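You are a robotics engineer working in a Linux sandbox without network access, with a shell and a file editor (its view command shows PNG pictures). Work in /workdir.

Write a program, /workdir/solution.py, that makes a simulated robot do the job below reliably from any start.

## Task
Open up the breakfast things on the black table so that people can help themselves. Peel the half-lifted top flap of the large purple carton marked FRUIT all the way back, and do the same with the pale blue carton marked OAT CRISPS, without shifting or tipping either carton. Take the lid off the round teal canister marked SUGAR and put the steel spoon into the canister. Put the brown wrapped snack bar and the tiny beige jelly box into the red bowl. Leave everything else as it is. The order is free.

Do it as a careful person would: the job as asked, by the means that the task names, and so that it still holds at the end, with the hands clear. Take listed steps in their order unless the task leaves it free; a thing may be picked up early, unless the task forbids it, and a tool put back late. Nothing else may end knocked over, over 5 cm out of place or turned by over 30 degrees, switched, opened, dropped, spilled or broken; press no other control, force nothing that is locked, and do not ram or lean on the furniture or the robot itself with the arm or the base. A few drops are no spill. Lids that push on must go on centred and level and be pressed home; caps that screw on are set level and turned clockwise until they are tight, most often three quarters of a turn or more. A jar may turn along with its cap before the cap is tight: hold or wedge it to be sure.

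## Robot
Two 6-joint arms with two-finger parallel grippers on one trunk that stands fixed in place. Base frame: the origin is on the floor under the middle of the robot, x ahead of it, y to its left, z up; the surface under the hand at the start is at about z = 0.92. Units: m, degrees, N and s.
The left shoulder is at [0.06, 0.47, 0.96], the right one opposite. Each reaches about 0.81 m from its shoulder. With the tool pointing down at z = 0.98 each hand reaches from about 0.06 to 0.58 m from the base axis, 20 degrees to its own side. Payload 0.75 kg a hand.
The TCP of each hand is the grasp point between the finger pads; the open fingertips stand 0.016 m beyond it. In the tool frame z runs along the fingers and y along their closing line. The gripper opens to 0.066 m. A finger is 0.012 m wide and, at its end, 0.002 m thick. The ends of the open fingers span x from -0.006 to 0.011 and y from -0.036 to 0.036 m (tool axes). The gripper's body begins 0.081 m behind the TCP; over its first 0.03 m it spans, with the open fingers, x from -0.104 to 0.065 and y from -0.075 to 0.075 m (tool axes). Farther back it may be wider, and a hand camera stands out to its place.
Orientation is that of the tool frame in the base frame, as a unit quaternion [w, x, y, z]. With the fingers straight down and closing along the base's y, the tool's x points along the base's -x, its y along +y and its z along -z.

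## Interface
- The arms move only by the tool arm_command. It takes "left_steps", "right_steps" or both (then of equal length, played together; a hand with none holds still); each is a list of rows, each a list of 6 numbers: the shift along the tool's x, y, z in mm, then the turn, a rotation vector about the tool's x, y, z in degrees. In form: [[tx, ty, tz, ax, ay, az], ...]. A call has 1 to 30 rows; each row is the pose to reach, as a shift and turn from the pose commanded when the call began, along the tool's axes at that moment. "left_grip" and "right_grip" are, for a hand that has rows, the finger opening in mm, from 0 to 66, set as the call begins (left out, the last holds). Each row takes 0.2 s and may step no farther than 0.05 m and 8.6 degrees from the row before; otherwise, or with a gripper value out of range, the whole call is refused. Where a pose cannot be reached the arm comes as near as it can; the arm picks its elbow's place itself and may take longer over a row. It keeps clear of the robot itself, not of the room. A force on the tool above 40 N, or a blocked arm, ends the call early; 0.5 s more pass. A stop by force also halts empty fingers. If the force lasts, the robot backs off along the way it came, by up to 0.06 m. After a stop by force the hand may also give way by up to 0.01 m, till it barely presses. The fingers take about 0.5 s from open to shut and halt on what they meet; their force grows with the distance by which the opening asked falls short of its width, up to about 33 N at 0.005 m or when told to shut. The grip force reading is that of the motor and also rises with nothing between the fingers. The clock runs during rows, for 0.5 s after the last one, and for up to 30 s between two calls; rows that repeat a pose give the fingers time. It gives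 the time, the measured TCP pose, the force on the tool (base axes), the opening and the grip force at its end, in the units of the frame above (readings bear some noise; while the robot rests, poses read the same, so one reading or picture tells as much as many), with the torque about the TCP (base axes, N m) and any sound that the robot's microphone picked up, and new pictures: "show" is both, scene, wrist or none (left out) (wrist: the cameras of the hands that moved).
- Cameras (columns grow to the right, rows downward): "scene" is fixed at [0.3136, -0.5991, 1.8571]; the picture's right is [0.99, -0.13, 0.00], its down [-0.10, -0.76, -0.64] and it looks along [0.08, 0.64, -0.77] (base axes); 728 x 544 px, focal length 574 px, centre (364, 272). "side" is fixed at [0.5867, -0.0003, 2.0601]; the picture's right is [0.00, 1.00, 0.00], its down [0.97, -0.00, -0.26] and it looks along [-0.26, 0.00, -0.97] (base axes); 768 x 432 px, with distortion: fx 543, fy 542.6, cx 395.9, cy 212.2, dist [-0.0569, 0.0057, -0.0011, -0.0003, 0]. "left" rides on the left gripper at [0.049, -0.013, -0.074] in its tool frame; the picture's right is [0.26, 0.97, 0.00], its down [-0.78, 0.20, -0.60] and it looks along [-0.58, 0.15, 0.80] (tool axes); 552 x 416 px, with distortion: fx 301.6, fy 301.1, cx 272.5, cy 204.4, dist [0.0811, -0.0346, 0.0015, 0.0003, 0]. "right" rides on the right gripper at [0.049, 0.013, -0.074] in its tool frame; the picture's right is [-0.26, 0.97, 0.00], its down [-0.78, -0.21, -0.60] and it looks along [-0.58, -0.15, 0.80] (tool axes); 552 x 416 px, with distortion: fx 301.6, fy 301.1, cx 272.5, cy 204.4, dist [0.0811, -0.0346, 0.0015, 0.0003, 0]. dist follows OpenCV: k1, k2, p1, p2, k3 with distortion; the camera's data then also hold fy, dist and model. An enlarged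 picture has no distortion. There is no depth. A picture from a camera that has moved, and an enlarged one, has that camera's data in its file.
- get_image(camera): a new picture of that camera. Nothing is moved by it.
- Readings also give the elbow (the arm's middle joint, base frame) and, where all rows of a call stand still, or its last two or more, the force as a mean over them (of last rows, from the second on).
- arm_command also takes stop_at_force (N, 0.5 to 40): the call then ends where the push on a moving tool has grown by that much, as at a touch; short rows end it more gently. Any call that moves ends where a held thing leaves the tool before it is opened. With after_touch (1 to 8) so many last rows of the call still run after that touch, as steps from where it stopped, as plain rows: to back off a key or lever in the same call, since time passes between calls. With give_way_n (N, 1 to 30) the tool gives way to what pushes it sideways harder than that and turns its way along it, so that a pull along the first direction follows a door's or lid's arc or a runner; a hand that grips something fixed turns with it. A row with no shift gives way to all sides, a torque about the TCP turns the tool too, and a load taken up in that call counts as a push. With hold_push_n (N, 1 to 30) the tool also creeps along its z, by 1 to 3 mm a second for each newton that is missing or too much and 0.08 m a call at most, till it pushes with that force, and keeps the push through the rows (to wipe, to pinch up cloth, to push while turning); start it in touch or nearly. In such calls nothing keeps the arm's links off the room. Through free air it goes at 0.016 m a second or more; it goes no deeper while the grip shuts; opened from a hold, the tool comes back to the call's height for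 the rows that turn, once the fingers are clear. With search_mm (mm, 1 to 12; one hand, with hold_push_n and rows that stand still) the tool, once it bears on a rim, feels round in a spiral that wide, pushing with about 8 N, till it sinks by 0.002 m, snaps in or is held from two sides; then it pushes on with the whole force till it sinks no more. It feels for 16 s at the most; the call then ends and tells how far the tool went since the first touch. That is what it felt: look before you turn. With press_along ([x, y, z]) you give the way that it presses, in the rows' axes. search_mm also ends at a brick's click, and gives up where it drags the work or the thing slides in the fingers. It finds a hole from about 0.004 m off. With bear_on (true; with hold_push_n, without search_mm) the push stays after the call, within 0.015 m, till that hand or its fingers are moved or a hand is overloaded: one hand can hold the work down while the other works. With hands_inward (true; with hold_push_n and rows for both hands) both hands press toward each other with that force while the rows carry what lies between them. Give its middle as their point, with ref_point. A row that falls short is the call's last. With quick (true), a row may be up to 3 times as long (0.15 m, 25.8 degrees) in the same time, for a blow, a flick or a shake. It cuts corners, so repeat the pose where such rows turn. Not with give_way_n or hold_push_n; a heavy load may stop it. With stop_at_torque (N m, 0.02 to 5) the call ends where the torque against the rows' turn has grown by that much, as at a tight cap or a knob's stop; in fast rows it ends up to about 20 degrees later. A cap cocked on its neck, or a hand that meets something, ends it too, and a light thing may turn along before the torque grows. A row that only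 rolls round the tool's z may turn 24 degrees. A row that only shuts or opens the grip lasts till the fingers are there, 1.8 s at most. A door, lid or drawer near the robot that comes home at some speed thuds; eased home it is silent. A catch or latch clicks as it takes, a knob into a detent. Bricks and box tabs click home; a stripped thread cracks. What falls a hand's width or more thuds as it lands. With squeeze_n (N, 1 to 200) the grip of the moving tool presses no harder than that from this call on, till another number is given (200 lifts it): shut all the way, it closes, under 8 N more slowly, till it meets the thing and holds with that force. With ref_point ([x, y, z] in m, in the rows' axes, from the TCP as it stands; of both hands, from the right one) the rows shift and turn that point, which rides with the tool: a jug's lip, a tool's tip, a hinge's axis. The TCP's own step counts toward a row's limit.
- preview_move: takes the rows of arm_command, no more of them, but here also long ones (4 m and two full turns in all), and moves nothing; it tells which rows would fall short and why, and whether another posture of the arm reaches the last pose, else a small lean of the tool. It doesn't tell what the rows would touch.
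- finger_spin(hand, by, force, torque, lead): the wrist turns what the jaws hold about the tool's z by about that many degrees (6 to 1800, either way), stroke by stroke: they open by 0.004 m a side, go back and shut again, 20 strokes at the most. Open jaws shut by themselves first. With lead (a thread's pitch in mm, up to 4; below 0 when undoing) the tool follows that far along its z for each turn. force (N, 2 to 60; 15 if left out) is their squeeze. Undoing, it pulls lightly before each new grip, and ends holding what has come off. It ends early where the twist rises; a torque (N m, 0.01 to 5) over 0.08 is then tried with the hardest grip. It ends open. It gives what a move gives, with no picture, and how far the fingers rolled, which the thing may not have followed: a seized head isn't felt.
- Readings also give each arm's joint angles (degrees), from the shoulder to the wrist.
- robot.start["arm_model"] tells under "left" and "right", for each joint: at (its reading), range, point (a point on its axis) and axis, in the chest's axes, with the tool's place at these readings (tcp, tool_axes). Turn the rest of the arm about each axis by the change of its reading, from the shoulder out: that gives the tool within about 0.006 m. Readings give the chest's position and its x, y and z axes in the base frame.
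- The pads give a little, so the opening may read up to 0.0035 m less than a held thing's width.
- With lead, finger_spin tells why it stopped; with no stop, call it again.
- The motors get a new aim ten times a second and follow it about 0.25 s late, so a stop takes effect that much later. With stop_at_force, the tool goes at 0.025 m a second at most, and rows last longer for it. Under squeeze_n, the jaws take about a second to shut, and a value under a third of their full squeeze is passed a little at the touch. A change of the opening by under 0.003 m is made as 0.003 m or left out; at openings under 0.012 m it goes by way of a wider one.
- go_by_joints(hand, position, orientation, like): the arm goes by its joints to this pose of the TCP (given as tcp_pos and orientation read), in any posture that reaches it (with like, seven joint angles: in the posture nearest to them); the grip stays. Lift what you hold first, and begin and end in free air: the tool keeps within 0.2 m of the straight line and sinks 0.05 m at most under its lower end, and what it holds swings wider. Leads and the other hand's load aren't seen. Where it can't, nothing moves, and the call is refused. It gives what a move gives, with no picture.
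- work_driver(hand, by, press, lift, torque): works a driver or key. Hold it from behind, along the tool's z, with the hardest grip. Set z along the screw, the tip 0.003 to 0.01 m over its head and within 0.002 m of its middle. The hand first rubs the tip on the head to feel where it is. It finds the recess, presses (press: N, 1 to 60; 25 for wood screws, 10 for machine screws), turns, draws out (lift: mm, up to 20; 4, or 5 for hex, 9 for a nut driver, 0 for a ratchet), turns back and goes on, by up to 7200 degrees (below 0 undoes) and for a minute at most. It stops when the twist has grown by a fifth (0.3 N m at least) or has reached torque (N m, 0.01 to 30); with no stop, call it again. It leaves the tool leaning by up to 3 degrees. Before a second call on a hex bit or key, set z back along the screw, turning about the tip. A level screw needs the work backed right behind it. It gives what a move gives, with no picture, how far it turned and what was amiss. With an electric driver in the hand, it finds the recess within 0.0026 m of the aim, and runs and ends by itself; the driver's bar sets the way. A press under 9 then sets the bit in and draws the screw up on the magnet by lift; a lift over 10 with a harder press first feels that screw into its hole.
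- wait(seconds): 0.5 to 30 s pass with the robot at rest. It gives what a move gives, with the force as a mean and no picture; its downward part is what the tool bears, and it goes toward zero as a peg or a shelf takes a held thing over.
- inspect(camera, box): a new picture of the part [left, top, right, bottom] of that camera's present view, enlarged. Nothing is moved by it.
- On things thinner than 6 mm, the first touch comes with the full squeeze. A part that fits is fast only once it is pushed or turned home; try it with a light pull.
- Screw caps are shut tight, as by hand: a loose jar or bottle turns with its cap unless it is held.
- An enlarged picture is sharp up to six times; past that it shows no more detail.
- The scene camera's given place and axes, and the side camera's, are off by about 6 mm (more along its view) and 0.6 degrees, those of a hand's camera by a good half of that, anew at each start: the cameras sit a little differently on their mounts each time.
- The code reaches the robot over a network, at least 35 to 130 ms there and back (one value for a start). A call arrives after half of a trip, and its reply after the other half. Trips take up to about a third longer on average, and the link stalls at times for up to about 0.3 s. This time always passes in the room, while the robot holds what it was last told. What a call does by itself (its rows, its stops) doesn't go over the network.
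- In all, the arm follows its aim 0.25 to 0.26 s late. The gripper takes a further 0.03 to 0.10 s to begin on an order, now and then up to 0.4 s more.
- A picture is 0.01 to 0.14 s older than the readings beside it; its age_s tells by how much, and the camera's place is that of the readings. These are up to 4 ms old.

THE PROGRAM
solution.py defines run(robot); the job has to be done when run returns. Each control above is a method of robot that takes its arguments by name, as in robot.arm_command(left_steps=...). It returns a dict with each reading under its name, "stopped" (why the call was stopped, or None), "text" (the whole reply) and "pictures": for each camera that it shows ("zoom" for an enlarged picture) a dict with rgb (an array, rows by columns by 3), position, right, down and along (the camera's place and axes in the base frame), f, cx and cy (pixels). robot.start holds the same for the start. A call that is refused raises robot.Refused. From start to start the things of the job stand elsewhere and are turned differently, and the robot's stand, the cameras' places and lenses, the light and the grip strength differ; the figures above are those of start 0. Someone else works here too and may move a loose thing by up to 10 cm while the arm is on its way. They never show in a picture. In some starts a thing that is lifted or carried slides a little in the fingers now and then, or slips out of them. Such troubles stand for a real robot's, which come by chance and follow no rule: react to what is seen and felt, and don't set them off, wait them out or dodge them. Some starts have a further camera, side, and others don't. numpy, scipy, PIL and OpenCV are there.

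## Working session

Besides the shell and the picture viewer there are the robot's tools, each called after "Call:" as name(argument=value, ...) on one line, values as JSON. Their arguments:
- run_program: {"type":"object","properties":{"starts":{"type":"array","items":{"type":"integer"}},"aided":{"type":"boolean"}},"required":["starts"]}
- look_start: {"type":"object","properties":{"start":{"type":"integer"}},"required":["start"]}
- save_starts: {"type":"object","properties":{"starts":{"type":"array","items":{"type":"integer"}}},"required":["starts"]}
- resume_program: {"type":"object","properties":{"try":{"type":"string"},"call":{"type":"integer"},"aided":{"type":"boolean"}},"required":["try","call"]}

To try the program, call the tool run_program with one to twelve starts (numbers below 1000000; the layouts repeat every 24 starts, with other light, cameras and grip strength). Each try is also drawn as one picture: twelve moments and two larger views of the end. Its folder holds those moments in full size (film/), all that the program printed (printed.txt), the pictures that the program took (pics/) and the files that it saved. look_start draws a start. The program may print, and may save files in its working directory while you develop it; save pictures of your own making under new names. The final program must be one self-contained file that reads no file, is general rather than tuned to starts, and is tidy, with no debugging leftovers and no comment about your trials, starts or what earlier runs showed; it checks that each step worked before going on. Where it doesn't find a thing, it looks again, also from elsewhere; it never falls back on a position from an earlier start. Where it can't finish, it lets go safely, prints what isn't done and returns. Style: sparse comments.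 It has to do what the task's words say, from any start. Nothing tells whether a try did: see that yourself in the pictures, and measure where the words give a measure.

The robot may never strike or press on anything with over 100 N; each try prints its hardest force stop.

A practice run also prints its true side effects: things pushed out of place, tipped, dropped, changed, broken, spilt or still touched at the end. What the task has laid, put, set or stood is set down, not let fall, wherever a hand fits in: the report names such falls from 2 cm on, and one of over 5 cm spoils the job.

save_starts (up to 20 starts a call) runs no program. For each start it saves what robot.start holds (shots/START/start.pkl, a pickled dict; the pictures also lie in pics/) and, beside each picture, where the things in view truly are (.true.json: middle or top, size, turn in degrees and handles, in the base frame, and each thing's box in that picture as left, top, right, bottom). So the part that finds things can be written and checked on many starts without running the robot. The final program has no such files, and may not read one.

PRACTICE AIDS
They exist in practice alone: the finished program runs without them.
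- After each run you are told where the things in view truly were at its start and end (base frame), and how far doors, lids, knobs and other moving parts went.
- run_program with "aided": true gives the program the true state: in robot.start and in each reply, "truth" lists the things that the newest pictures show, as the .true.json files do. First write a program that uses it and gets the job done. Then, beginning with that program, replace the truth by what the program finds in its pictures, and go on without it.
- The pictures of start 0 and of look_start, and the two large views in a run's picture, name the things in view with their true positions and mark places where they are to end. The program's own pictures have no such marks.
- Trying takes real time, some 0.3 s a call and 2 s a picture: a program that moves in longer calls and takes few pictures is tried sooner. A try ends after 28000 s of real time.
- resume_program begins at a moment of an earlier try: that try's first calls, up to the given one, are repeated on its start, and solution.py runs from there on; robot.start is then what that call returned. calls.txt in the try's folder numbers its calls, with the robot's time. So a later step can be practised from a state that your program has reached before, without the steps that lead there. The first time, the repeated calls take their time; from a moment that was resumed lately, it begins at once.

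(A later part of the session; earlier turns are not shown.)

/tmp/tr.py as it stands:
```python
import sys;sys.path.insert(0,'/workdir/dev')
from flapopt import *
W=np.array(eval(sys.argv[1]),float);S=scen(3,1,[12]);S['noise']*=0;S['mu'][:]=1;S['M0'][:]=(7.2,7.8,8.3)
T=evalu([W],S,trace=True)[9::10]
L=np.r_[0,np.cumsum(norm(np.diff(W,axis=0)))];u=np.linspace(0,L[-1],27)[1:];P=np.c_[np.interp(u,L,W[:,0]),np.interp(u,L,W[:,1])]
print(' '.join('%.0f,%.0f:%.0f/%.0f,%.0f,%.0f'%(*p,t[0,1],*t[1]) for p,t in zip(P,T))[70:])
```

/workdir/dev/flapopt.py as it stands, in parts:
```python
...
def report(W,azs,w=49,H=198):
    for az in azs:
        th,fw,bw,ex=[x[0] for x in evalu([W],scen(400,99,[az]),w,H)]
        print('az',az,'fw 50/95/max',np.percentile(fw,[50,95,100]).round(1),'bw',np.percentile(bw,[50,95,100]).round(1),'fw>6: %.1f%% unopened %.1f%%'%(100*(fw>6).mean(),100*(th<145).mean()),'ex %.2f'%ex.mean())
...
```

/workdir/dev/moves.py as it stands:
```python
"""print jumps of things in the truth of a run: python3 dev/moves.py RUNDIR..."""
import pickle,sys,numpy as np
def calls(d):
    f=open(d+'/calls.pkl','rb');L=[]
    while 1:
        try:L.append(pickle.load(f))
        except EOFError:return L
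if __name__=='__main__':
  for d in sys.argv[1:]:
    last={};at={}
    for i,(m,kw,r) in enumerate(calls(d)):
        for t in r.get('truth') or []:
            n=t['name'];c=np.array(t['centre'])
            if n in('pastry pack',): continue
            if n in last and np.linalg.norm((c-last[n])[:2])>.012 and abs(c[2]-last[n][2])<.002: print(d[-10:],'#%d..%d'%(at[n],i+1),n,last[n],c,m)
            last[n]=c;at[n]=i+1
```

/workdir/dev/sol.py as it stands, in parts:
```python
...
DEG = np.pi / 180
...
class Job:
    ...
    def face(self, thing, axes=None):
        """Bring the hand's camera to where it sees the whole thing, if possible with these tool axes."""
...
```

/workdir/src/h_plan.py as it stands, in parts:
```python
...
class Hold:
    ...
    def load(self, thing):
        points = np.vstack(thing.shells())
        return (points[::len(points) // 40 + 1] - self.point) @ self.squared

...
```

```bash
cd /workdir; cat src/i_job.py; cat dev/rec.py dev/e9.py dev/build.py
```

```text
# ---------------------------------------------------------------- the job

# Poses of the left hand to look from, as x, y, z, azimuth, pitch and roll; the right hand mirrors them.
SURVEY = [(0.21, 0.28, 1.22, -35, 80, 0), (0.32, 0.41, 1.24, -35, 70, 60), (0.36, 0.36, 1.23, 10, 75, 100)]
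SEARCH = [(0.33, 0.17, 1.24, -45, 65, 0), (0.5, 0.33, 1.24, -15, 60, 0), (0.48, 0.42, 1.24, -5, 62, 80)]
HANDS = {'bar': 'right', 'jelly': 'right', 'oat': 'right', 'fruit': 'left', 'lid': 'left', 'spoon': 'left'}
GOALS = {'bar': ('bowl', 'jelly'), 'jelly': ('bowl', 'bar'), 'lid': ('table',), 'spoon': ('canister',)}
TASKS = {'bar': 'snack bar into the bowl', 'jelly': 'jelly box into the bowl', 'oat': 'flap of the oat carton',
         'fruit': 'flap of the fruit carton', 'lid': 'lid off the canister', 'spoon': 'spoon into the canister'}
SQUEEZE = {'jelly': 2.5, 'bar': 14}
ROUNDS, TRIES = 3, 6


class Job:
    def __init__(self, robot):
        self.robot, self.world = robot, World(robot)
        self.things, self.arms = self.world.things, self.world.arms
        self.arm, self.held, self.clutter = self.arms['right'], None, None
        self.unsure, self.spoon_in = set(), False
        self.deeper = dict.fromkeys(CARTONS, 0.0)

    def done(self, name):
        thing = self.things.get(name)
        if name == 'spoon':
            return self.spoon_in
        if name in self.unsure or self.held or self.mark(name) != name:
            return False
        if name == 'lid':
            return thing is None or not thing.inside
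        if name in CARTONS:
            return thing is not None and thing.flap > FLAP_OPEN - (3 if self.deeper[name] < 0.004 else 8) * DEG
        return thing is not None and thing.inside == 'bowl'

    def mark(self, name):
        """The thing to watch for a step: the lid counts as part of the canister until it has been lifted."""
        return 'canister' if name == 'lid' and self.things.get('canister', self.world.models['canister']).covered else name

    def park(self, arm):
        if norm(arm.read - arm.home) > 0.2:
            arm.travel(arm.home + arm.error[:6])

    def use(self, arm):
        if arm is not self.arm:
            self.park(self.arm)
        self.arm = arm

    # Looking

    def study(self, views, names):
        found = self.world.study(views, names)
        self.unsure -= set(found)
        return found

    def snaps(self, *cameras):
        return [self.world.snap(name) for name in (*cameras, *self.world.fixed)]

    def tour(self, poses):
        """Views of the table from the fixed cameras and from both hands."""
        self.park(self.arm)
        views = self.snaps()
        for arm in [self.arm] if self.held else self.arms.values():
            self.use(arm)
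            for x, y, z, azimuth, pitch, roll in poses:
                axes = pointing(azimuth * arm.side * DEG, pitch * DEG, roll * arm.side * DEG)
                arm.travel(arm.solve(np.array([x, y * arm.side, z]), axes))
                views.append(self.world.snap(arm.name))
        return views

    def survey(self):
        views = self.tour(SURVEY)
        for arm in self.arms.values():
            arm.find_lens([view for view in views if view.camera is arm])
        names = set(COLOUR) - {'lid'}
        missing = names - set(self.study(views, names))
        if missing:
            self.study(self.tour(SEARCH), missing)
        self.clutter = self.world.clutter(views, 0.066)

    def glance(self):
        """Let the fixed cameras tell whether anything has been moved."""
        before = {name: thing for name, thing in self.things.items() if not thing.inside and name not in self.unsure}
        self.world.study(self.snaps(), before)
        moved = {name for name, thing in before.items() if not thing.near(self.things[name])}
        self.unsure |= {name for name, thing in self.things.items() if moved & {name, thing.inside}}

    def look(self, name, may_be_hidden=False):
        """Make sure that a thing is still where it was."""
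        before, views = self.things[name], self.snaps(self.arm.name)
        if not self.study(views, [name]) and (not may_be_hidden or self.world.shown(before, views)):
            self.unsure.add(name)
            raise Setback(f'the {name} is not in view')
        if not before.near(self.things[name]):
            for other in [each for each in self.things.values() if each.inside == name]:
                self.world.put(replace(other, pos=other.pos + self.things[name].pos - before.pos), 0.005)
            raise Setback(f'the {name} has moved')

    def face(self, thing, axes=None):
        """Bring the hand's camera to where it sees the whole thing, if possible with these tool axes."""
        arm, points = self.arm, thing.outline()
        choices = [(abs(pitch - 75) / 200 + abs(roll) / 1000, pointing(arm.bearing(thing.pos), pitch * DEG, roll * DEG))
                   for pitch in (35, 50, 65, 80) for roll in range(-150, 151, 50)]
        if axes is not None:
            choices = [(norm(turn_vector(each @ axes.T)) / 5, each) for each in [axes] + [each for _, each in choices]]
        arm.travel(arm.vantage(points[::len(points) // 30 + 1], choices, (thing.name, thing.inside)))

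    def find(self, name):
        """Look again for a thing whose place is in doubt: from close by, then from all around."""
        if name in self.things and name not in self.unsure:
            return
        last = self.things.get(name, self.world.models[name])
        if in_work_area(last.pos, 0.05):
            if norm(last.pos - self.arm.shoulder) > 0.72 and not self.held:
                self.use(min(self.arms.values(), key=lambda arm: norm(last.pos - arm.shoulder)))
            self.face(self.things.get(last.inside, last))
            if name in self.study(self.snaps(self.arm.name), [name, last.inside]):
                return
        if name not in (*LANDMARKS, *CARTONS):
            self.world.lose(last)
        if not any(self.study(self.tour(poses), [name]) for poses in (SURVEY, SEARCH)):
            self.unsure.discard(name)
            raise Impasse(f'the {name} was not found')

    def check_spoon(self):
        """Look into the canister, from several sides if need be, for a spoon that was last held near it."""
        pos = self.things['canister'].pos
        if 'spoon' in self.things or norm(self.world.models['spoon'].pos - pos) > 0.16:
            return
        self.things['canister'].with_spoon = True
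        mouth = replace(self.world.models['lid'], name='canister', covered=False, pos=pos + UP * 0.03)
        for roll in (0, 90, -90):
            self.face(mouth, pointing(self.arm.bearing(pos), 75 * DEG, roll * DEG) if roll else None)
            views = self.snaps(self.arm.name)
            self.spoon_in = bool(self.study(views, ['canister'])) and self.world.shows_handle(views[0])
            if self.spoon_in:
                return
        self.things['canister'].with_spoon = False

    def verify(self, name):
        """Settle all doubts about the things of a step and about those that may be in its way."""
        for vessel in set(GOALS.get(name, ())[:1]) - {'table'}:
            self.find(vessel)
        if name == 'spoon':
            self.check_spoon()
        if not self.done(name):
            self.find(self.mark(name))
        for other in sorted(self.unsure & set(self.things)):
            self.find(other)

    # The flaps

    def open_flap(self, name, style):
        arm = self.arm
        arm.travel(arm.solve(*flap_poses(arm, self.things[name], style)[0]))
        self.look(name)
        arm.glide(*flap_poses(arm, self.things[name], style)[:2], 0.012)
        self.look(name)
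        carton = self.things[name]
        poses = flap_poses(arm, carton, style)
        arm.settle(poses[1], 0.003)
        self.world.pushed.add(name)
        self.unsure.add(name)
        for start, end in zip(poses[1:-2], poses[2:-1]):
            arm.glide(start, end, 0.0055)
        for _ in range(9):
            pos, axes = arm.pose
            x, _, z = carton.local(pos + axes @ flap_tip(arm, axes)) - np.multiply(carton.size, [0.5, 0, 1])
            left = z - x * np.tan(np.pi - FLAP_OPEN) - 0.0015 + min(self.deeper[name], 0.005)
            if left < 0.0007:
                break
            arm.nod(min(left, 0.0035))
        self.things[name] = replace(carton, flap=FLAP_OPEN)
        arm.nod(-0.022)
        arm.line(arm.pose[0] + UP * 0.02 - axes[:, 2] * 0.03)
        arm.travel(arm.solve(*poses[0]))
        self.look(name)
        self.deeper[name] += np.clip(x * (FLAP_OPEN - self.things[name].flap), 0.001, 0.003)

    # Taking and putting

    def target(self, name):
        if self.mark(name) == name:
            return self.things[name]
        return replace(self.world.models[name], pos=self.things['canister'].pos + UP * LID_SEAT, inside='canister')

    def rests(self, arm, thing, goal):
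        if goal == 'table':
            return rests_on_table(arm, thing, *self.clutter)
        if goal == 'canister':
            return rests_in_canister(self.things[goal])
        other = self.things.get(GOALS[thing.name][1])
        return rests_in_bowl(thing, self.things[goal], other if other and other.inside else None)

    def pick(self, name, hold):
        arm, mark = self.arm, self.mark(name)
        if name == 'spoon':
            self.face(self.things[name], hold.poses(self.things[name])[0][1])
            self.look(mark)
        arm.travel(arm.solve(*hold.poses(self.target(name))[0]))
        self.look(mark)
        hover, grasp = hold.poses(self.target(name))
        arm.line(*hover)
        arm.glide(hover, poses_between(hover, grasp, 2)[1], 0.012)
        self.look(mark)
        thing = self.target(name)
        hover, grasp = hold.poses(thing)
        half = poses_between(hover, grasp, 2)[1]
        arm.line(*half, grip=hold.opening)
        if arm.glide(half, grasp, 0.005, 0.005) > 0.008:
            raise Setback(f'something is in the way to the {name}')
        if name in ('lid', 'spoon'):
            arm.sink(grasp[0][2] - 0.0005)
        hold = replace(hold, point=hold.point + UP * (arm.pose[0] - grasp[0]))
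        self.held = thing, hold
        if name == 'jelly':
            arm.grip(0, 1)
        if not self.holding():
            raise Setback(f'the fingers missed the {name}')
        arm.load = hold.load(thing)
        self.world.lose(thing)
        if name == 'lid':
            self.things['canister'].covered = False
        arm.line(arm.pose[0] + UP * 0.022, stride=0.008)
        arm.line(*hover, stride=0.015)

    def holding(self):
        """Shut the fingers and tell whether the thing is between them."""
        name = self.held[0].name
        self.arm.grip(0, SQUEEZE.get(name, 200))
        return self.arm.opening > (0.0008 if name == 'spoon' else 0.012)

    def let_go(self, wider):
        self.unsure.add(self.mark(self.held[0].name))
        self.arm.load, self.held = None, None
        self.arm.grip(self.arm.opening + wider)

    def place(self, thing, hold):
        arm, name, goal = self.arm, thing.name, GOALS[thing.name][0]
        if goal != 'table':
            if goal == 'canister' and not self.study(self.snaps(), [goal]):
                self.unsure.add(goal)
            self.find(goal)
        way, _ = best_rest(arm, thing, hold, self.rests(arm, thing, goal), GOALS[name])
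        if way is None:
            goal = 'table'
            way, _ = best_rest(arm, thing, hold, self.rests(arm, thing, goal), (goal,))
        if way is None:
            raise Impasse(f'there is no way to put the {name} down')
        above, rest = way
        low = poses_between(above, rest, int(norm(above[0] - rest[0]) / 0.024))[-2]
        vessel = self.things.get(goal)

        def updated(pose):
            return pose if vessel is None else (pose[0] + self.things[goal].pos - vessel.pos, pose[1])

        arm.travel(arm.solve(*above))
        if vessel:
            self.look(goal, may_be_hidden=goal == 'canister')
        arm.line(*updated(above))
        if arm.glide(updated(above), updated(low), 0.012, 0.009):
            raise Setback(f'something is in the way of the {name}')
        if vessel:
            self.look(goal, may_be_hidden=goal == 'canister')
        arm.glide(updated(low), updated(rest), 0.0045, 0.005)
        if not self.holding():
            raise Setback(f'the {name} has slipped')
        if goal == 'canister':
            self.world.lose(replace(thing, pos=vessel.pos))
        else:
            self.world.put(replace(hold.left(thing, *updated(rest)), inside=goal if vessel else ''))
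        self.let_go(0.016 if goal == 'bowl' else 0.028)
        arm.line(*backed_off(*arm.pose), stride=0.012)

    def put_back(self):
        """Set down what is held: where it was taken, or else straight below."""
        arm, (thing, hold) = self.arm, self.held
        hover, grasp = hold.poses(thing)
        if self.safely(arm.travel, arm.solve(*hover)):
            grasp = np.r_[arm.pose[0][:2], grasp[0][2] - thing.pos[2] + TABLE], arm.pose[1]
        self.safely(arm.glide, arm.pose, grasp, 0.006, 0.005)
        self.world.lose(hold.left(thing, *arm.pose))
        self.let_go(0.028)
        arm.withdraw()

    def recover(self):
        """After a setback: open the fingers if they have nothing to carry, and get clear."""
        arm = self.arm
        if self.held and (arm.load is None or not self.holding()):
            thing, hold = self.held
            if arm.load is not None:
                self.world.lose(hold.left(thing, *arm.pose))
            self.let_go(hold.opening - arm.opening)
        arm.withdraw()

    # The steps

    def plan(self, name):
        """Choose the arm for a step and return its way of doing it. A thing in an awkward place first goes to a better one."""
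        arms = sorted(self.arms.values(), key=lambda arm: arm.name != HANDS[name])
        for goal, arm in product(dict.fromkeys([GOALS.get(name), ('table',)]), arms):
            if name in CARTONS:
                plan = flap_style(arm, self.things[name])
            else:
                plan = best_hold(arm, self.target(name), self.rests(arm, self.target(name), goal[0]), goal)
            if plan:
                self.use(arm)
                return plan
        raise Impasse(f'neither arm can get at the {name}')

    def step(self, name):
        if not self.held:
            self.verify(name)
            if self.done(name):
                return
            (self.open_flap if name in CARTONS else self.pick)(name, self.plan(name))
        if self.held:
            self.place(*self.held)
        self.verify(name)

    def safely(self, action, *arguments):
        """Do something; returns the trouble that ended it, if any."""
        try:
            action(*arguments)
        except (Setback, self.robot.Refused) as trouble:
            print(f'Setback: {trouble}')
            return trouble

    def attempt(self, name):
        self.safely(self.use, self.arms[HANDS[name]])
        self.glance()
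        for _ in range(TRIES):
            trouble = self.safely(self.step, name)
            if trouble:
                self.safely(self.recover)
            if self.done(name) or isinstance(trouble, Impasse):
                break
        if self.held:
            self.safely(self.put_back)

    def insist(self, action, *arguments):
        for _ in range(3):
            if not self.safely(action, *arguments):
                return True
            self.safely(self.recover)
        return False

    def run(self):
        if self.insist(self.survey):
            for name in list(HANDS) * ROUNDS:
                if not self.done(name) and (name != 'spoon' or self.done('lid')):
                    self.attempt(name)
        for self.arm in self.arms.values():
            self.insist(self.park, self.arm)
        left = [task for name, task in TASKS.items() if not self.done(name)]
        print(f'Not done: {", ".join(left)}.' if left else 'All done.')


def run(robot):
    Job(robot).run()
import pickle,time,copy as _cp
class Rec:
    """dev wrapper: logs calls, truth, and World state before each study"""
    def __init__(s,robot):
        s._r=robot;s.start=robot.start;s.Refused=robot.Refused;s.f=open('dev.txt','w');s.truth={};s.n=0;s.take(robot.start)
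    def take(s,r):
        for t in r.get('truth') or []: s.truth[t['name']]=t
    def say(s,*a): print(*a,file=s.f,flush=True)
    def __getattr__(s,m):
        def call(**kw):
            r=getattr(s._r,m)(**kw);s.n+=1;s.take(r);s.last=r
            with open('calls.pkl','ab') as f: pickle.dump((m,kw,{k:v for k,v in r.items() if k not in('pictures',)}),f)
            if m=='get_image': s.pic=r['pictures'][kw['camera']];s.say('#%d pic %s'%(s.n,kw['camera']))
            elif m=='arm_command':
                h='left' if 'left_steps' in kw else 'right'
                s.say('#%d t%.0f %s rows%d end%s grip%s -> tcp%s F%s op%.4f gf%.0f %s %s'%(s.n,r['time_s'],h[0],len(kw[h+'_steps']),np.round(kw[h+'_steps'][-1],1).tolist(),kw.get(h+'_grip'),np.round(r[h+'_tcp_pos'],4).tolist(),np.round(r[h+'_force']).tolist(),r[h+'_opening'],r[h+'_grasp_force'],r['stopped'] or '',[l for l in r['text'].split('\n') if 'sound' in l or 'heard' in l] or ''))
            return r
        return call
TN={'fruit':'pastry box flap','oat':'oat cereal box flap','canister':'canister','bowl':'bowl','bar':'snack bar','jelly':'jelly box','spoon':'spoon','lid':'lid'}
def _err(R,W,names):
    out=[]
    for n in names:
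        t=W.things.get(n);T=R.truth.get(TN[n])
        if t is None or T is None: out.append(n+'?');continue
        if n in CARTONS:
            c=np.array(T['pivot'])-[t.size[0]/2,0,0];out.append('%s %d,%d/%.0f fl%.0f(%.0f) piv%s'%(n,*np.round((t.pos-c)[:2]*1000),t.yaw/DEG,t.flap/DEG,T['now'],T['pivot']))
        else: out.append('%s %d,%d/%.0f'%(n,*np.round((t.pos[:2]-T['centre'][:2])*1000),wrap(t.yaw/DEG-T['yaw'],360 if n=='spoon' else 180) if t.size else 0))
    return ' | '.join(out)
def _hook():
    snap0,study0,sb0=World.snap,World.study,Setback.__init__
    def snap(W,name):
        v=snap0(W,name);v.raw=(name,{**W.robot.pic},{h:(a.read,a.opening,a.load) for h,a in W.arms.items()});return v
    def study(W,views,names,*a,**k):
        R=W.robot
        state=dict(things={n:vars(t) for n,t in W.things.items()},cov=W.cov,pending=W.pending,aligned=W.aligned,err={n:c.error for n,c in W.cameras.items()},lens={n:c.error[12:] for n,c in W.arms.items()})
        pickle.dump((state,[v.raw for v in views],list(names),R.truth),open('study_%03d.pkl'%R.n,'wb'))
        t0=time.process_time();f=study0(W,views,names,*a,**k)
        R.say('  study%d %s found %s :: %s cpu%.1f'%(R.n,list(names),f,_err(R,W,[n for n in COLOUR if n in names]),time.process_time()-t0));return f
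    World.snap,World.study=snap,study
_hook()
def dev(robot):
    R=Rec(robot);pickle.dump(robot.start,open('start.pkl','wb'));return R
def run(robot):
    Job(dev(robot)).run()
import glob,sys
src=''.join(open(f).read() for f in sorted(glob.glob('/workdir/src/*.py')))
open('/workdir/dev/sol.py','w').write(src)
if len(sys.argv)>1:
    open('/workdir/solution.py','w').write(src+''.join('\n'+open(f).read() for f in sys.argv[1:] if f!='final'))
```

```bash
cd /workdir; for f in flap2 flapopt flapfit t_push; do echo "## $f"; cat dev/$f.py; done
```

```text
## flap2
"""2-DoF (flap, tilt) quasi-static model, vectorised over scenarios; mm"""
import sys;sys.path.insert(0,'/workdir/dev')
from wv import *
TAB,BEND=13.5,105*DEG
def outline(axes,side):
    """upper silhouette: far point, rear tip corner, front tip corner, low front corner (from the TCP)"""
    F=(finger(WIDE,-side,(0,.03))@axes.T)[:,[0,2]]*1000
    up=F[[0,2]];k=up[:,0].argsort();far=F[[4,6]][k[1]];low=F[[1,3]][k[1]]
    C=up[k[1]]+[.01,0]
    return np.array([far,(far+C)/2,C,low])
def dot(a,b): return a[0]*b[0]+a[1]*b[1]
def run2(path,P,w,H,mu,M0,th0=40*DEG,trace=False):
    """path (K,2,N), P (4,2,N)"""
    N=path.shape[2];th=np.full(N,th0);al=np.zeros(N);mx=np.zeros(N);mn=np.zeros(N);T=[];fail=np.zeros(N);ex=np.zeros(N)
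    S=P[1:]-P[:-1];Nn=np.stack([-S[:,1],S[:,0]],1)/np.hypot(S[:,0],S[:,1])[:,None]
    for p0,p1 in zip(path,path[1:]):
        fall=np.clip(-al,-.002,.002);a1=al+fall
        q=p1-a1*np.array([p1[1]+H,-(p1[0]+w*(a1<0))]);v=p1-p0
        c,s=np.cos(th),np.sin(th);e=np.array([-w*c-TAB*np.cos(th-BEND),w*s+TAB*np.sin(th-BEND)])
        D=((e-q-P[:3])*Nn).sum(1);k=D.argmax(0);i=np.arange(N);pen=-D[k,i];n=Nn[k,:,i].T;p=e
        pen=np.where((pen<2.5)&(th<150*DEG),pen,-1)
        for j in(2,3):
            t=q+P[j];r=-t[0]*c+t[1]*s;h=t[0]*s+t[1]*c;use=(h>pen)&(r<w)&(h<3)
            pen=np.where(use,h,pen);n=np.where(use,np.array([s,c]),n);p=np.where(use,t,p)
        a=np.array([p[1],-p[0]]);bf=a+[[H],[0]];bb=bf-[[0],[w]];t=np.array([n[1],-n[0]]);M=M0*(1-abs(al)/(w/H))
        b=np.where(al<0,bb,bf);na=np.maximum(dot(n,a),2)
        dth=np.clip(pen/na,0,.05);f=n+mu*np.tanh(40*dot(t,v-b*fall-a*dth))*t;fa=np.maximum(dot(f,a),1e-3)
        fw,bw=dot(f,bf)/fa,-dot(f,bb)/fa;ok=(pen<=0)|((fw<M)&(bw<M))
        ex+=np.clip(np.maximum(fw,bw)-5.6,0,4)*dth
        back=np.where(al==0,bw>fw,al<0);b=np.where(back,bb,bf);nb=dot(n,b);nb=np.where(abs(nb)<5,5,nb);pen0=pen+nb*fall
        dT=pen0/nb;f=n+mu*np.tanh(40*dot(t,v-b*dT))*t;lam=np.where(back,-M,M)/dot(f,b)
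        okT=(lam>0)&(lam*dot(f,a)<=1)&((al!=0)|((dT<0)==back))
        u=v+n*(pen0-dot(n,v));det=a[0]*b[1]-a[1]*b[0];det=np.where(abs(det)<300,300*np.sign(det+1e-9),det)
        sth,sal=(u[0]*b[1]-u[1]*b[0])/det,(a[0]*u[1]-a[1]*u[0])/det
        Ms=np.where(back,-M,M);fs=np.array([b[1]-a[1]*Ms,a[0]*Ms-b[0]])/det
        okS=(abs(dot(fs,t))<=mu*dot(fs,n))&(sth>=0);held=(al!=0)&(pen0>-.02)
        ok=np.where(held,~okS&~okT,ok|(al!=0));okT=(okT&~(held&okS))|(sth<0)
        th=np.minimum(th+np.where(ok,dth,np.where(okT,0,np.clip(sth,0,.03))),170*DEG)
        new=al+np.where(ok,fall,np.clip(np.where(okT,dT,sal),-.004,.004));al=np.where(new*al<0,0,np.clip(new,-.2,.2))
        mx=np.maximum(mx,al);mn=np.minimum(mn,al)
        if trace: T.append((th/DEG,al*H))
    return np.array(T) if trace else (th/DEG,mx*H,-mn*H,ex)
if __name__=='__main__':
    for run,k,side,rows in pickle.load(open('dev/flaplog.pkl','rb')):
        if k!='oat': continue
        rows=[r for r in rows[:-3] if r[2]<125];w,_,H=np.multiply(SIZES[k],1000);pts=np.array([r[0][[0,2]]*1000+[.5,0] for r in rows])
        path=np.array([a+(b-a)*u for a,b in zip(pts,pts[1:]) for u in np.arange(14)/14]+[pts[-1]])
        M0=np.array([6.6,7,7.5,8.2]);T=run2(np.repeat(path[...,None],4,2),np.repeat(outline(rows[5][1],side)[...,None],4,2),w,H,float(sys.argv[1]),M0,trace=True)[13::14]
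        piv=np.array([r[3]-rows[0][3] for r in rows])*1000
        print(run,'true fw %.0f bw %.0f end %.0f'%(piv.max(),-piv.min(),rows[-1][2]),'| fw',T[:,1].max(0).round(),'bw',-T[:,1].min(0).round(),'end',T[-1,0].round())
## flapopt
from flap2 import *
import os
PITCH=float(os.environ.get('PITCH',26));ROLL=float(os.environ.get('ROLL',0))
def scen(n,seed,azs,ref='mid'):
    g=np.random.default_rng(seed);P=[]
    for az in g.choice(azs,n):
        ax=pointing(az*DEG+g.normal(0,.01),(PITCH+g.normal(0,1.2))*DEG,-np.pi/2+ROLL*az*DEG)
        o=outline(ax,-1);P.append(o-o[2])
    return dict(P=np.stack(P,-1),mu=g.uniform(.8,1.3,n),M0=g.uniform(7.2,8.3,n),noise=g.normal(0,1.7,(1,2,n))+g.normal(0,1,(27,2,n))*np.array([.9,1.2])[:,None])
def evalu(Ws,S,w=49,H=198,trace=False):
    paths=[];n=len(S['mu'])
    for W in Ws:
        L=np.r_[0,np.cumsum(norm(np.diff(W,axis=0)))];u=np.linspace(0,L[-1],27);pts=np.c_[np.interp(u,L,W[:,0]),np.interp(u,L,W[:,1])][...,None]+S['noise']
        paths.append((pts[:-1,None]+(pts[1:]-pts[:-1])[:,None]*(np.arange(10)/10)[None,:,None,None]).reshape(-1,2,n))
    m=len(Ws);o=run2(np.concatenate(paths,2),np.tile(S['P'],m),w,H,np.tile(S['mu'],m),np.tile(S['M0'],m),trace=trace)
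    return o if trace else [x.reshape(m,n) for x in o]
def cost(o):
    th,fw,bw,ex=o;return (np.minimum(fw,15)**1.5+np.minimum(3*bw,15)**1.5+3*ex+np.clip(150-th,0,30)*2).mean(1)
def full(x,w=49): return np.vstack([[-w-3,x[1]],x.reshape(-1,2),[w-20,8]])
def report(W,azs,w=49,H=198):
    for az in azs:
        th,fw,bw,ex=[x[0] for x in evalu([W],scen(400,99,[az]),w,H)]
        print('az',az,'fw 50/95/max',np.percentile(fw,[50,95,100]).round(1),'bw',np.percentile(bw,[50,95,100]).round(1),'fw>6: %.1f%% unopened %.1f%%'%(100*(fw>6).mean(),100*(th<145).mean()),'ex %.2f'%ex.mean())
if __name__=='__main__':
    azs=[int(a) for a in sys.argv[1].split(',')]
    x=np.array([(-20,10),(-14,16),(-10,26),(-4,34),(7,37),(18,32),(27,21)],float).ravel();sg=np.full(len(x),2.5)
    g=np.random.default_rng(0)
    for it in range(70):
        X=x+sg*g.normal(0,1,(24,len(x)));X[:,1]=np.clip(X[:,1],9,12);X[:,3]=np.maximum(X[:,3],9);c=cost(evalu([full(a) for a in X],scen(100,it,azs)));k=c.argsort()[:6]
        sg=np.maximum(.8*sg+.2*np.sqrt(((X[k]-x)**2).mean(0)),.5);x=X[k].mean(0)
    print(azs,'cost %.1f'%np.median(c),x.round(1).reshape(-1,2).tolist());report(full(x),(0,12,25,40))
## flapfit
from flap2 import *
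import itertools
R=pickle.load(open('/tmp/push.pkl','rb'))
MU=[.2,.35,.5,.65,.8,1,1.3];M0=[5,5.5,6,6.5,7,7.5,8];DX=np.arange(-2,3.1,1);DZ=np.arange(-3,3.1,1)
G=np.array(list(itertools.product(MU,M0,DX,DZ))).T;tot=0;best=[]
for d,A,(y,az,_) in R:
    A=A[:np.argmax(A[:,0]>17)+1];A=A[A[:,0]>-32]
    ax=pointing(az*DEG,26*DEG,-np.pi/2+.4*az*DEG);o=outline(ax,-1);o=o-o[2];pts=A[:,:2]
    path=np.array([a+(b-a)*u for a,b in zip(pts,pts[1:]) for u in np.arange(1,15)/14])
    T=run2(path[...,None]+G[2:][None],np.repeat(o[...,None],G.shape[1],2),49,198,G[0],G[1],trace=True)[13::14]
    e=np.minimum(((T[:,0]-A[1:,2,None])/2.5)**2,6)+np.minimum(((T[:,1]-A[1:,3,None])/1.3)**2,6)
    e=e.sum(0)+(G[2]-.5)**2/1.5+G[3]**2/1.5;E=e.reshape(len(MU),len(M0),-1);tot=tot+E.min(2);best.append((d,E,T,A))
print('rows mu',MU,'cols M0',M0);print(tot.round())
i,j=np.unravel_index(tot.argmin(),tot.shape)
for d,E,T,A in best[::3]+best[-3:-2]:
    k=E[i,j].argmin();n=np.ravel_multi_index((i,j,k),E.shape);print(d[5:],G[2:,n],'%.0f'%E[i,j,k],' '.join('%.0f/%.0f(%.0f/%.0f)'%(*t,a[2],a[3]) for t,a in zip(T[2:,:,n],A[3:])))
## t_push
"""believed tip (x,z from hinge) : true flap angle / pivot shift, through each first oat push"""
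from replay import *
import replay
from moves import calls
def pushes(pat,want='oat'):
  for d in sorted(glob.glob('runs/%s_start*'%pat)):
    L=calls(d);replay.rdir=lambda s:d
    for n in sorted(int(f[-7:-4]) for f in glob.glob(d+'/study_*.pkl')):
        if not all(m=='arm_command' for m,_,_ in L[n:n+22]): continue
        J,views,names,truth=restore(0,n)
        if names!=[want]: continue
        J.world.study(views,names);k=names[0];arm=views[0].camera;c=J.things[k];out=[];p0=None
        for m,kw,r in L[n:]:
            if m!='arm_command': break
            T=[t for t in r['truth'] if t['name']==TN[k]+' flap'][0];arm.note(r);pos,axes=arm.pose;p0=p0 or T['pivot']
            x,y,z=c.local(pos+axes@flap_tip(arm,axes))-np.multiply(c.size,[.5,0,1])
            out.append((x*1000,z*1000,T['now'],*(np.subtract(T['pivot'],p0)*1000)))
        yield d,np.array(out)[:-3],(y,np.arctan2(axes[1,2],axes[0,2])/DEG,norm(pos-arm.shoulder));break
if __name__=='__main__':
  R=list(pushes(sys.argv[1]));pickle.dump(R,open('/tmp/push.pkl','wb'))
  for d,A,st in R:
    A=A[(A[:,2]>41)&(A[:,2]<140)][:18]
    print(d[7:].replace('start',''),'y%.0f az%.0f r%.2f'%(st[0]*1000,st[1],st[2]),' '.join('%.0f,%.0f:%.0f%s'%(x,z,a,'/%.0f'%dx if abs(dx)>1.5 else '') for x,z,a,dx,dy,dz in A))
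```

```bash
cd /workdir; sed -i 's/    path=np.array(\[a+(b-a)\*u for a,b in zip(pts,pts\[1:\]) for u in np.arange(1,15)\/14\])/    path=np.array([pts[0]]+[a+(b-a)*u for a,b in zip(pts,pts[1:]) for u in np.arange(1,15)\/14])/' dev/flapfit.py; ls -la /tmp/push.pkl; time OMP_NUM_THREADS=1 python3 dev/flapfit.py
```

```text
-rw-r--r-- 1 agent agent 22335 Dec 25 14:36 /tmp/push.pkl
rows mu [0.2, 0.35, 0.5, 0.65, 0.8, 1, 1.3] cols M0 [5, 5.5, 6, 6.5, 7, 7.5, 8]
[[717. 633. 390. 359. 368. 395. 395.]
 [707. 588. 409. 310. 382. 399. 399.]
 [730. 600. 503. 378. 395. 399. 399.]
 [808. 611. 654. 410. 399. 399. 399.]
 [901. 686. 690. 464. 399. 399. 399.]
 [834. 852. 854. 580. 403. 399. 399.]
 [850. 926. 881. 711. 568. 397. 399.]]
021_start11 [-1.  0.] 16 47/0(48/1) 53/0(54/1) 62/0(63/1) 71/0(71/1) 74/2(75/3) 78/4(81/2) 88/0(88/1) 95/0(93/1) 101/0(99/1) 108/0(106/1) 116/0(114/1)
021_start15 [1. 1.] 17 48/0(47/1) 56/0(55/1) 64/1(65/1) 71/2(72/1) 71/5(72/5) 81/3(77/6) 91/0(91/1) 97/0(98/1) 105/0(106/1) 110/0(111/1) 119/0(120/1)
022_start17 [-1.  0.] 26 45/0(46/1) 52/0(54/1) 64/0(65/1) 70/0(72/1) 77/0(74/3) 84/0(80/4) 87/0(88/1) 95/0(95/1) 102/0(103/1) 108/0(109/1) 114/0(115/1)
022_start23 [2. 2.] 21 49/0(48/1) 59/1(56/1) 63/3(65/1) 75/1(75/1) 77/4(75/4) 82/4(78/5) 94/0(92/1) 98/0(96/1) 105/0(104/1) 110/0(110/1) 119/0(118/1)
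022_start27 [1. 1.] 10 49/0(50/1) 56/0(56/1) 63/1(65/1) 74/0(73/1) 77/2(76/2) 86/0(85/1) 92/0(91/1) 98/0(97/1) 105/0(104/1) 109/0(108/1) 117/0(116/1)
022_start25 [0. 1.] 26 49/0(51/1) 55/0(57/1) 65/0(64/1) 73/0(73/1) 79/0(78/0) 85/0(86/0) 90/0(94/0) 98/0(99/0) 102/0(104/1) 109/0(106/2) 114/0(108/8)
real	0m1.512s
user	0m1.402s
sys	0m0.085s
```

```bash
cd /workdir; sed -i 's/mu=g.uniform(.8,1.3,n),M0=g.uniform(7.2,8.3,n)/mu=g.uniform(.3,.6,n),M0=g.uniform(6.2,6.9,n)/' dev/flapopt.py; sed -i 's/np.maximum(fw,bw)-5.6/np.maximum(fw,bw)-5.2/' dev/flap2.py; cat > dev/flapcmp.py <<'E'
import flapopt
from flapopt import *
w=49
old=np.array([(-w-25,12),(-19,10.5),(-9,w-20),(0,w-11.3),(14,w-9.7),(w-22,w-19),(w-15,19),(w-22,7)])
new=np.array([(-w-25,12),(-18.5,11.3),(-10.2,w-21),(-1,w-11),(14,w-8),(w-23,w-18),(w-15,19),(w-22,7)])
for nm,W,p,r in(('old',old,26,.4),('new',new,17,.33)):
    flapopt.PITCH,flapopt.ROLL=p,r;W=W.copy();W[0]=-52,W[1,1];print(nm);report(W,(0,25))
E
time OMP_NUM_THREADS=1 python3 dev/flapcmp.py; (PITCH=17 ROLL=.33 OMP_NUM_THREADS=1 python3 dev/flapopt.py 0,12,25 > /tmp/o17 &  PITCH=26 ROLL=.4 OMP_NUM_THREADS=1 python3 dev/flapopt.py 0,12,25 > /tmp/o26; wait); cat /tmp/o17 /tmp/o26
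```

```text
old
az 0 fw 50/95/max [ 4.3 35.4 38.1] bw [-0.   1.6  8.7] fw>6: 42.8% unopened 38.8% ex 4.13
az 25 fw 50/95/max [ 4.3 35.1 37.7] bw [-0.   1.9  8.1] fw>6: 41.5% unopened 37.2% ex 4.02
new
az 0 fw 50/95/max [ 2.8 36.1 38.7] bw [-0.   0.1  8.7] fw>6: 35.8% unopened 32.5% ex 3.67
az 25 fw 50/95/max [ 2.8 36.1 39.3] bw [-0.   0.1  8.7] fw>6: 35.5% unopened 32.8% ex 3.65
[0, 12, 25] cost 14.8 [[-17.1, 11.0], [-20.6, 9.4], [-22.9, 35.6], [-6.1, 41.2], [9.5, 42.5], [18.4, 36.5], [25.9, 21.6]]
az 0 fw 50/95/max [ 0.2  3.6 33.3] bw [ 0.2  4.6 13.6] fw>6: 2.0% unopened 1.8% ex 1.00
az 12 fw 50/95/max [ 0.2  3.6 33.4] bw [ 0.2  4.2 13.4] fw>6: 2.0% unopened 1.8% ex 1.00
az 25 fw 50/95/max [ 0.2  3.6 33.3] bw [ 0.2  4.4 13.7] fw>6: 2.0% unopened 1.8% ex 0.99
az 40 fw 50/95/max [ 0.1  3.3 33.7] bw [ 0.3  4.8 13.2] fw>6: 2.0% unopened 1.8% ex 0.98
[0, 12, 25] cost 11.1 [[-15.0, 9.9], [-21.4, 10.1], [-17.6, 38.9], [-9.0, 42.4], [5.8, 41.9], [18.0, 35.1], [26.8, 20.1]]
az 0 fw 50/95/max [ 0.4  4.  29.4] bw [-0.   4.5  9.2] fw>6: 1.2% unopened 1.2% ex 0.76
az 12 fw 50/95/max [ 0.4  4.  29.4] bw [-0.   4.7  9.3] fw>6: 1.2% unopened 1.2% ex 0.75
az 25 fw 50/95/max [ 0.4  3.9 29.4] bw [-0.   4.6  9.1] fw>6: 1.2% unopened 1.2% ex 0.72
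az 40 fw 50/95/max [ 0.4  3.9 29.4] bw [-0.   4.3  7.9] fw>6: 1.0% unopened 0.8% ex 0.61
real	0m0.593s
user	0m0.545s
sys	0m0.044s
```

```bash
cd /workdir; python3 - <<'E'
import pickle,numpy as np
R=pickle.load(open('/tmp/push.pkl','rb'))
for d,A,st in R:
    if d.endswith('25') or d.endswith('t23'):
        print(d,np.round(st,3))
        for a in A[A[:,2]>41]: print('  %.1f,%.1f r%.1f a%.0f: flap %.0f piv %.1f %.1f %.1f'%(a[0],a[1],np.hypot(a[0],a[1]),np.degrees(np.arctan2(a[1],-a[0])),*a[2:]))
E
```

```text
runs/022_start23 [-0.024 11.605  0.526]
  -16.6,14.7 r22.1 a41: flap 48 piv 1.0 0.0 0.0
  -13.8,19.4 r23.8 a54: flap 56 piv 1.0 0.0 0.0
  -11.6,23.8 r26.5 a64: flap 65 piv 1.0 0.0 0.0
  -8.9,29.8 r31.1 a73: flap 75 piv 1.0 0.0 0.0
  -5.6,32.7 r33.1 a80: flap 75 piv 4.0 0.0 0.0
  -3.3,35.0 r35.2 a85: flap 78 piv 5.0 0.0 0.0
  0.5,37.5 r37.5 a91: flap 92 piv 1.0 0.0 0.0
  4.0,38.9 r39.1 a96: flap 96 piv 1.0 0.0 0.0
  9.1,39.0 r40.0 a103: flap 104 piv 1.0 0.0 0.0
  13.5,39.5 r41.8 a109: flap 110 piv 1.0 0.0 0.0
  18.9,36.6 r41.2 a117: flap 118 piv 1.0 0.0 0.0
  22.6,32.8 r39.8 a125: flap 126 piv 1.0 0.0 0.0
  27.2,28.9 r39.7 a133: flap 135 piv 1.0 0.0 0.0
  29.2,26.8 r39.7 a137: flap 139 piv 1.0 0.0 0.0
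  31.2,18.7 r36.3 a149: flap 152 piv 1.0 0.0 0.0
  33.6,20.3 r39.2 a149: flap 152 piv 1.0 0.0 0.0
  30.8,17.6 r35.5 a150: flap 153 piv 1.0 0.0 0.0
  28.7,14.4 r32.1 a153: flap 156 piv 1.0 0.0 0.0
  26.5,10.7 r28.6 a158: flap 161 piv 1.0 0.0 0.0
  23.7,7.2 r24.8 a163: flap 167 piv 1.0 0.0 0.0
  23.1,6.5 r24.0 a164: flap 169 piv 1.0 0.0 0.0
  22.4,5.4 r23.0 a166: flap 170 piv 1.0 0.0 0.0
runs/022_start25 [-0.059 29.066  0.576]
  -23.9,10.5 r26.1 a24: flap 42 piv 1.0 0.0 0.0
  -19.1,10.7 r21.9 a29: flap 44 piv 1.0 0.0 0.0
  -15.8,15.0 r21.8 a44: flap 51 piv 1.0 0.0 0.0
  -14.2,19.5 r24.1 a54: flap 57 piv 1.0 0.0 0.0
  -11.5,24.2 r26.7 a65: flap 64 piv 1.0 0.0 0.0
  -9.0,29.3 r30.6 a73: flap 73 piv 1.0 0.0 0.0
  -6.1,31.8 r32.3 a79: flap 78 piv 0.0 0.0 0.0
  -3.1,34.6 r34.7 a85: flap 86 piv 0.0 0.0 0.0
  0.0,38.0 r38.0 a90: flap 94 piv 0.0 0.0 0.0
  5.3,38.0 r38.4 a98: flap 99 piv 0.0 0.0 0.0
  8.7,38.3 r39.3 a103: flap 104 piv 1.0 0.0 0.0
  13.4,38.2 r40.5 a109: flap 106 piv 2.0 1.0 0.0
  18.4,40.9 r44.8 a114: flap 108 piv 8.0 2.0 1.0
  22.3,29.8 r37.2 a127: flap 108 piv 12.0 2.0 0.0
  26.3,32.7 r42.0 a129: flap 108 piv 12.0 2.0 0.0
  29.6,24.1 r38.2 a141: flap 108 piv 13.0 2.0 0.0
  31.9,22.3 r38.9 a145: flap 108 piv 15.0 3.0 0.0
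  32.9,21.7 r39.4 a147: flap 108 piv 17.0 3.0 0.0
  31.0,14.5 r34.2 a155: flap 109 piv 17.0 3.0 0.0
  28.0,9.0 r29.4 a162: flap 109 piv 16.0 3.0 0.0
  26.7,4.8 r27.1 a170: flap 109 piv 16.0 3.0 0.0
```

```bash
cd /workdir
python3 - <<'E'
import re
s=open('/workdir/dev/flap2.py').read()
s=s.replace("pen=np.where((pen<2.5)&(th<150*DEG),pen,-1)","pen=np.where((pen<2.5)&(th<150*DEG),pen,-1);mu=mus[0]")
s=s.replace("p=np.where(use,t,p)","p=np.where(use,t,p);mu=np.where(use,mus[1],mu)")
s=s.replace("    N=path.shape[2];","    mus=mu if isinstance(mu,tuple) else (mu,mu);N=path.shape[2];")
open('/workdir/dev/flap2.py','w').write(s)
s=open('/workdir/dev/flapopt.py').read()
s=s.replace("mu=g.uniform(.3,.6,n),","mu=g.uniform(.25,.6,n),mut=g.uniform(.3,MUT,n),").replace("np.tile(S['mu'],m),","(np.tile(S['mut'],m),np.tile(S['mu'],m)),")
s=s.replace("ROLL=float(os.environ.get('ROLL',0))","ROLL=float(os.environ.get('ROLL',0));MUT=float(os.environ.get('MUT',1.1))")
s=s.replace("x=np.array([(-20,10),(-14,16),(-10,26),(-4,34),(7,37),(18,32),(27,21)],float)","x=np.array([(-30,10),(-25,20),(-17,30),(-6,36),(7,37),(18,32),(27,21)],float)")
s=s.replace("X[:,1]=np.clip(X[:,1],9,12)","X[:,1]=np.clip(X[:,1],9,12);X[:,0]=np.minimum(X[:,0],-18);X[:,2]=np.maximum(X[:,2],X[:,0]-3)").replace("(0,12,25,40))","(0,25))")
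open('/workdir/dev/flapopt.py','w').write(s)
E
for p in "26 36" "44 52"; do for q in $p; do (PITCH=$q ROLL=0 OMP_NUM_THREADS=1 python3 dev/flapopt.py 0,12,25 > /tmp/o$q) & done; wait; done; for q in 26 36 44 52; do echo pitch $q; cat /tmp/o$q; done
```

```text
pitch 26
[0, 12, 25] cost 26.7 [[-27.6, 10.0], [-28.2, 29.6], [-20.7, 36.5], [-8.7, 40.4], [5.5, 41.0], [20.6, 34.3], [28.5, 14.7]]
az 0 fw 50/95/max [ 0.9  5.6 39.6] bw [1.1 5.4 9.2] fw>6: 4.2% unopened 4.0% ex 1.50
az 25 fw 50/95/max [ 1.3  5.6 39.6] bw [ 0.9  6.1 12.9] fw>6: 4.2% unopened 3.5% ex 1.30
pitch 36
[0, 12, 25] cost 23.0 [[-27.1, 9.3], [-28.1, 16.3], [-19.2, 38.3], [-8.2, 42.5], [7.3, 39.6], [22.1, 28.1], [27.4, 9.0]]
az 0 fw 50/95/max [ 1.8  5.3 29. ] bw [ 0.1  5.7 19.3] fw>6: 4.8% unopened 3.8% ex 1.40
az 25 fw 50/95/max [ 2.3  5.8 26.8] bw [-0.   5.   8.8] fw>6: 5.0% unopened 2.2% ex 1.47
pitch 44
[0, 12, 25] cost 15.8 [[-33.9, 9.3], [-32.2, 20.9], [-20.3, 34.3], [-8.3, 43.0], [7.7, 39.7], [20.9, 30.3], [26.5, 18.9]]
az 0 fw 50/95/max [ 1.7  4.5 26.8] bw [-0.   5.8 12.2] fw>6: 2.2% unopened 1.5% ex 1.19
az 25 fw 50/95/max [ 2.2  4.7 21.8] bw [-0.   3.7  9.5] fw>6: 1.0% unopened 0.2% ex 1.58
pitch 52
[0, 12, 25] cost 11.9 [[-35.7, 9.0], [-32.8, 21.0], [-18.0, 41.2], [-10.3, 27.2], [-3.5, 45.7], [21.0, 31.7], [28.3, 15.0]]
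az 0 fw 50/95/max [ 1.6  4.7 24. ] bw [-0.   3.2 10.3] fw>6: 0.8% unopened 0.2% ex 1.07
az 25 fw 50/95/max [2.1 4.7 7.4] bw [-0.  0.  0.] fw>6: 0.8% unopened 0.0% ex 1.70
```

```bash
cd /workdir; cat dev/tr.py | head -20; grep -n "study.*oat" runs/022_start25/dev.txt | cut -c1-170
```

```text
"""python3 dev/tr.py 016_start0 'jelly' A B : calls A..B with the truth of one thing"""
import sys;sys.path.insert(0,'/workdir/dev')
from moves import *
d='/workdir/runs/'+sys.argv[1];L=calls(d);nm=sys.argv[2];a,b=int(sys.argv[3]),int(sys.argv[4])
f=lambda v,k=1000:','.join('%d'%round(x*k) for x in v)
for i in range(a-1,min(b,len(L))):
    m,kw,r=L[i]
    if m!='arm_command': print(i+1,'pic',kw['camera'][:2]) if kw['camera'] in('left','right') else 0;continue
    h='left' if 'left_steps' in kw else 'right'
    T=[t for t in r.get('truth') or [] if t['name'].startswith(nm) and (nm.endswith('flap') or 'flap' not in t['name'])]
    t=T[0] if T else None
    tt='' if not t else ('piv %s a%.0f'%(f(t['pivot']),t['now']) if 'pivot' in t else '%s y%d t%d'%(f(t['centre']),t['yaw'],t.get('tilt',0)))
    print(i+1,'n%d'%len(kw[h+'_steps']),f(r[h+'_tcp_pos']),'F'+f(r[h+'_force'],1),('g%.1f/%s>'%(kw[h+'_grip'],kw.get('squeeze_n','')) if h+'_grip' in kw else '')+'o%.1f f%.1f'%(r[h+'_opening']*1000,r[h+'_grasp_force']),'|',tt,'STOP' if r['stopped'] else '')
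16:  study15 ['jelly', 'oat', 'canister', 'spoon', 'bowl', 'fruit', 'bar'] found ['bowl', 'canister', 'fruit', 'oat', 'bar', 'jelly', 'spoon'] :: bowl 3,-4/0 | canister 2
19:  study17 ['bowl', 'canister', 'fruit', 'oat', 'bar', 'jelly', 'spoon'] found ['bowl', 'canister', 'fruit', 'oat', 'bar', 'jelly', 'spoon'] :: bowl 2,-4/0 | canister 2
90:  study80 ['bowl', 'canister', 'fruit', 'oat', 'jelly', 'spoon'] found ['bowl', 'canister', 'fruit', 'oat', 'jelly', 'spoon'] :: bowl 1,-2/0 | canister 2,-4/0 | fruit 
147:  study131 ['bowl', 'canister', 'fruit', 'oat', 'spoon'] found ['bowl', 'canister', 'fruit', 'oat', 'spoon'] :: bowl 1,-1/0 | canister 2,-4/0 | fruit 0,-4/-0 fl39(40)
152:  study135 ['oat'] found ['oat'] :: oat 1,-2/-0 fl40(40) piv[0.574, -0.034, 1.118] cpu0.4
162:  study144 ['oat'] found ['oat'] :: oat 1,-2/-0 fl40(40) piv[0.574, -0.034, 1.118] cpu0.3
199:  study180 ['oat'] found ['oat'] :: oat -2,-3/4 fl134(126) piv[0.586, -0.032, 1.118] cpu0.4
204:  study184 ['oat'] found ['oat'] :: oat 0,-3/5 fl132(126) piv[0.586, -0.032, 1.118] cpu0.4
214:  study193 ['oat'] found ['oat'] :: oat 0,-4/6 fl132(126) piv[0.586, -0.032, 1.118] cpu0.4
253:  study231 ['oat'] found ['oat'] :: oat 1,-3/6 fl170(170) piv[0.586, -0.032, 1.118] cpu0.4
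258:  study235 ['bowl', 'canister', 'fruit', 'oat', 'spoon'] found ['bowl', 'canister', 'fruit', 'oat', 'spoon'] :: bowl 2,-2/0 | canister 2,-4/0 | fruit 0,-4/-0 fl39(40)
317:  study290 ['bowl', 'canister', 'fruit', 'oat', 'spoon'] found ['bowl', 'canister', 'fruit', 'oat', 'spoon'] :: bowl 1,-3/0 | canister 2,-4/0 | fruit 0,-4/0 fl171(170
364:  study333 ['bowl', 'canister', 'fruit', 'oat', 'spoon', 'lid'] found ['bowl', 'canister', 'fruit', 'oat', 'spoon'] :: bowl 1,-3/0 | canister 2,-3/0 | fruit 0,-3/0 fl
```

```bash
cd /workdir; python3 - <<'E'
import sys;sys.path.insert(0,'dev')
from moves import *
L=calls('runs/022_start25')
for i in range(158,178):
    m,kw,r=L[i]
    if m!='arm_command': continue
    T={t['name']:t for t in r['truth']};b=T['oat cereal box'];f=T['oat cereal box flap']
    print(i+1,np.round(np.array(r['right_tcp_pos'])*1000),np.round(np.array(b['centre'])*1000),b['yaw'],b.get('tilt'),np.round(np.array(f['pivot'])*1000),f['now'])
E
```

```text
159 [ 564.  -91. 1186.] [ 550.  -34. 1019.] -90.0 0 [ 575.  -34. 1118.] 72.7
160 [ 567.  -90. 1188.] [ 550.  -34. 1019.] -90.0 0 [ 574.  -34. 1118.] 78.3
161 [ 570.  -90. 1191.] [ 550.  -34. 1019.] -90.0 0 [ 574.  -34. 1118.] 85.7
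162 [ 574.  -90. 1195.] [ 550.  -34. 1019.] -90.0 0 [ 574.  -34. 1118.] 94.1
163 [ 579.  -90. 1195.] [ 550.  -34. 1019.] -90.0 0 [ 574.  -34. 1118.] 99.3
164 [ 582.  -90. 1195.] [ 550.  -34. 1019.] -90.0 0 [ 575.  -34. 1118.] 103.6
165 [ 587.  -90. 1195.] [ 552.  -34. 1019.] -89.0 0 [ 576.  -33. 1118.] 106.3
166 [ 592.  -89. 1198.] [ 559.  -35. 1019.] -84.0 1 [ 582.  -32. 1119.] 107.5
167 [ 596.  -90. 1186.] [ 562.  -34. 1019.] -84.0 0 [ 586.  -32. 1118.] 107.5
168 [ 600.  -91. 1189.] [ 562.  -34. 1019.] -84.0 0 [ 586.  -32. 1118.] 107.5
169 [ 603.  -92. 1181.] [ 562.  -34. 1019.] -84.0 0 [ 587.  -32. 1118.] 108.4
170 [ 606.  -93. 1179.] [ 563.  -34. 1019.] -84.0 1 [ 589.  -31. 1118.] 108.5
171 [ 606.  -90. 1178.] [ 564.  -34. 1019.] -84.0 1 [ 591.  -31. 1118.] 108.5
172 [ 605.  -91. 1171.] [ 564.  -34. 1019.] -84.0 1 [ 591.  -31. 1118.] 108.6
173 [ 603.  -92. 1166.] [ 564.  -34. 1019.] -84.0 1 [ 590.  -31. 1118.] 108.6
174 [ 602.  -94. 1161.] [ 564.  -34. 1019.] -84.0 1 [ 590.  -31. 1118.] 108.6
175 [ 612.  -87. 1185.] [ 562.  -34. 1019.] -84.0 0 [ 586.  -32. 1118.] 126.1
176 [ 588.  -99. 1226.] [ 562.  -34. 1019.] -84.0 0 [ 586.  -32. 1118.] 126.1
177 [ 431.  -96. 1187.] [ 562.  -34. 1019.] -84.0 0 [ 586.  -32. 1118.] 126.1
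```

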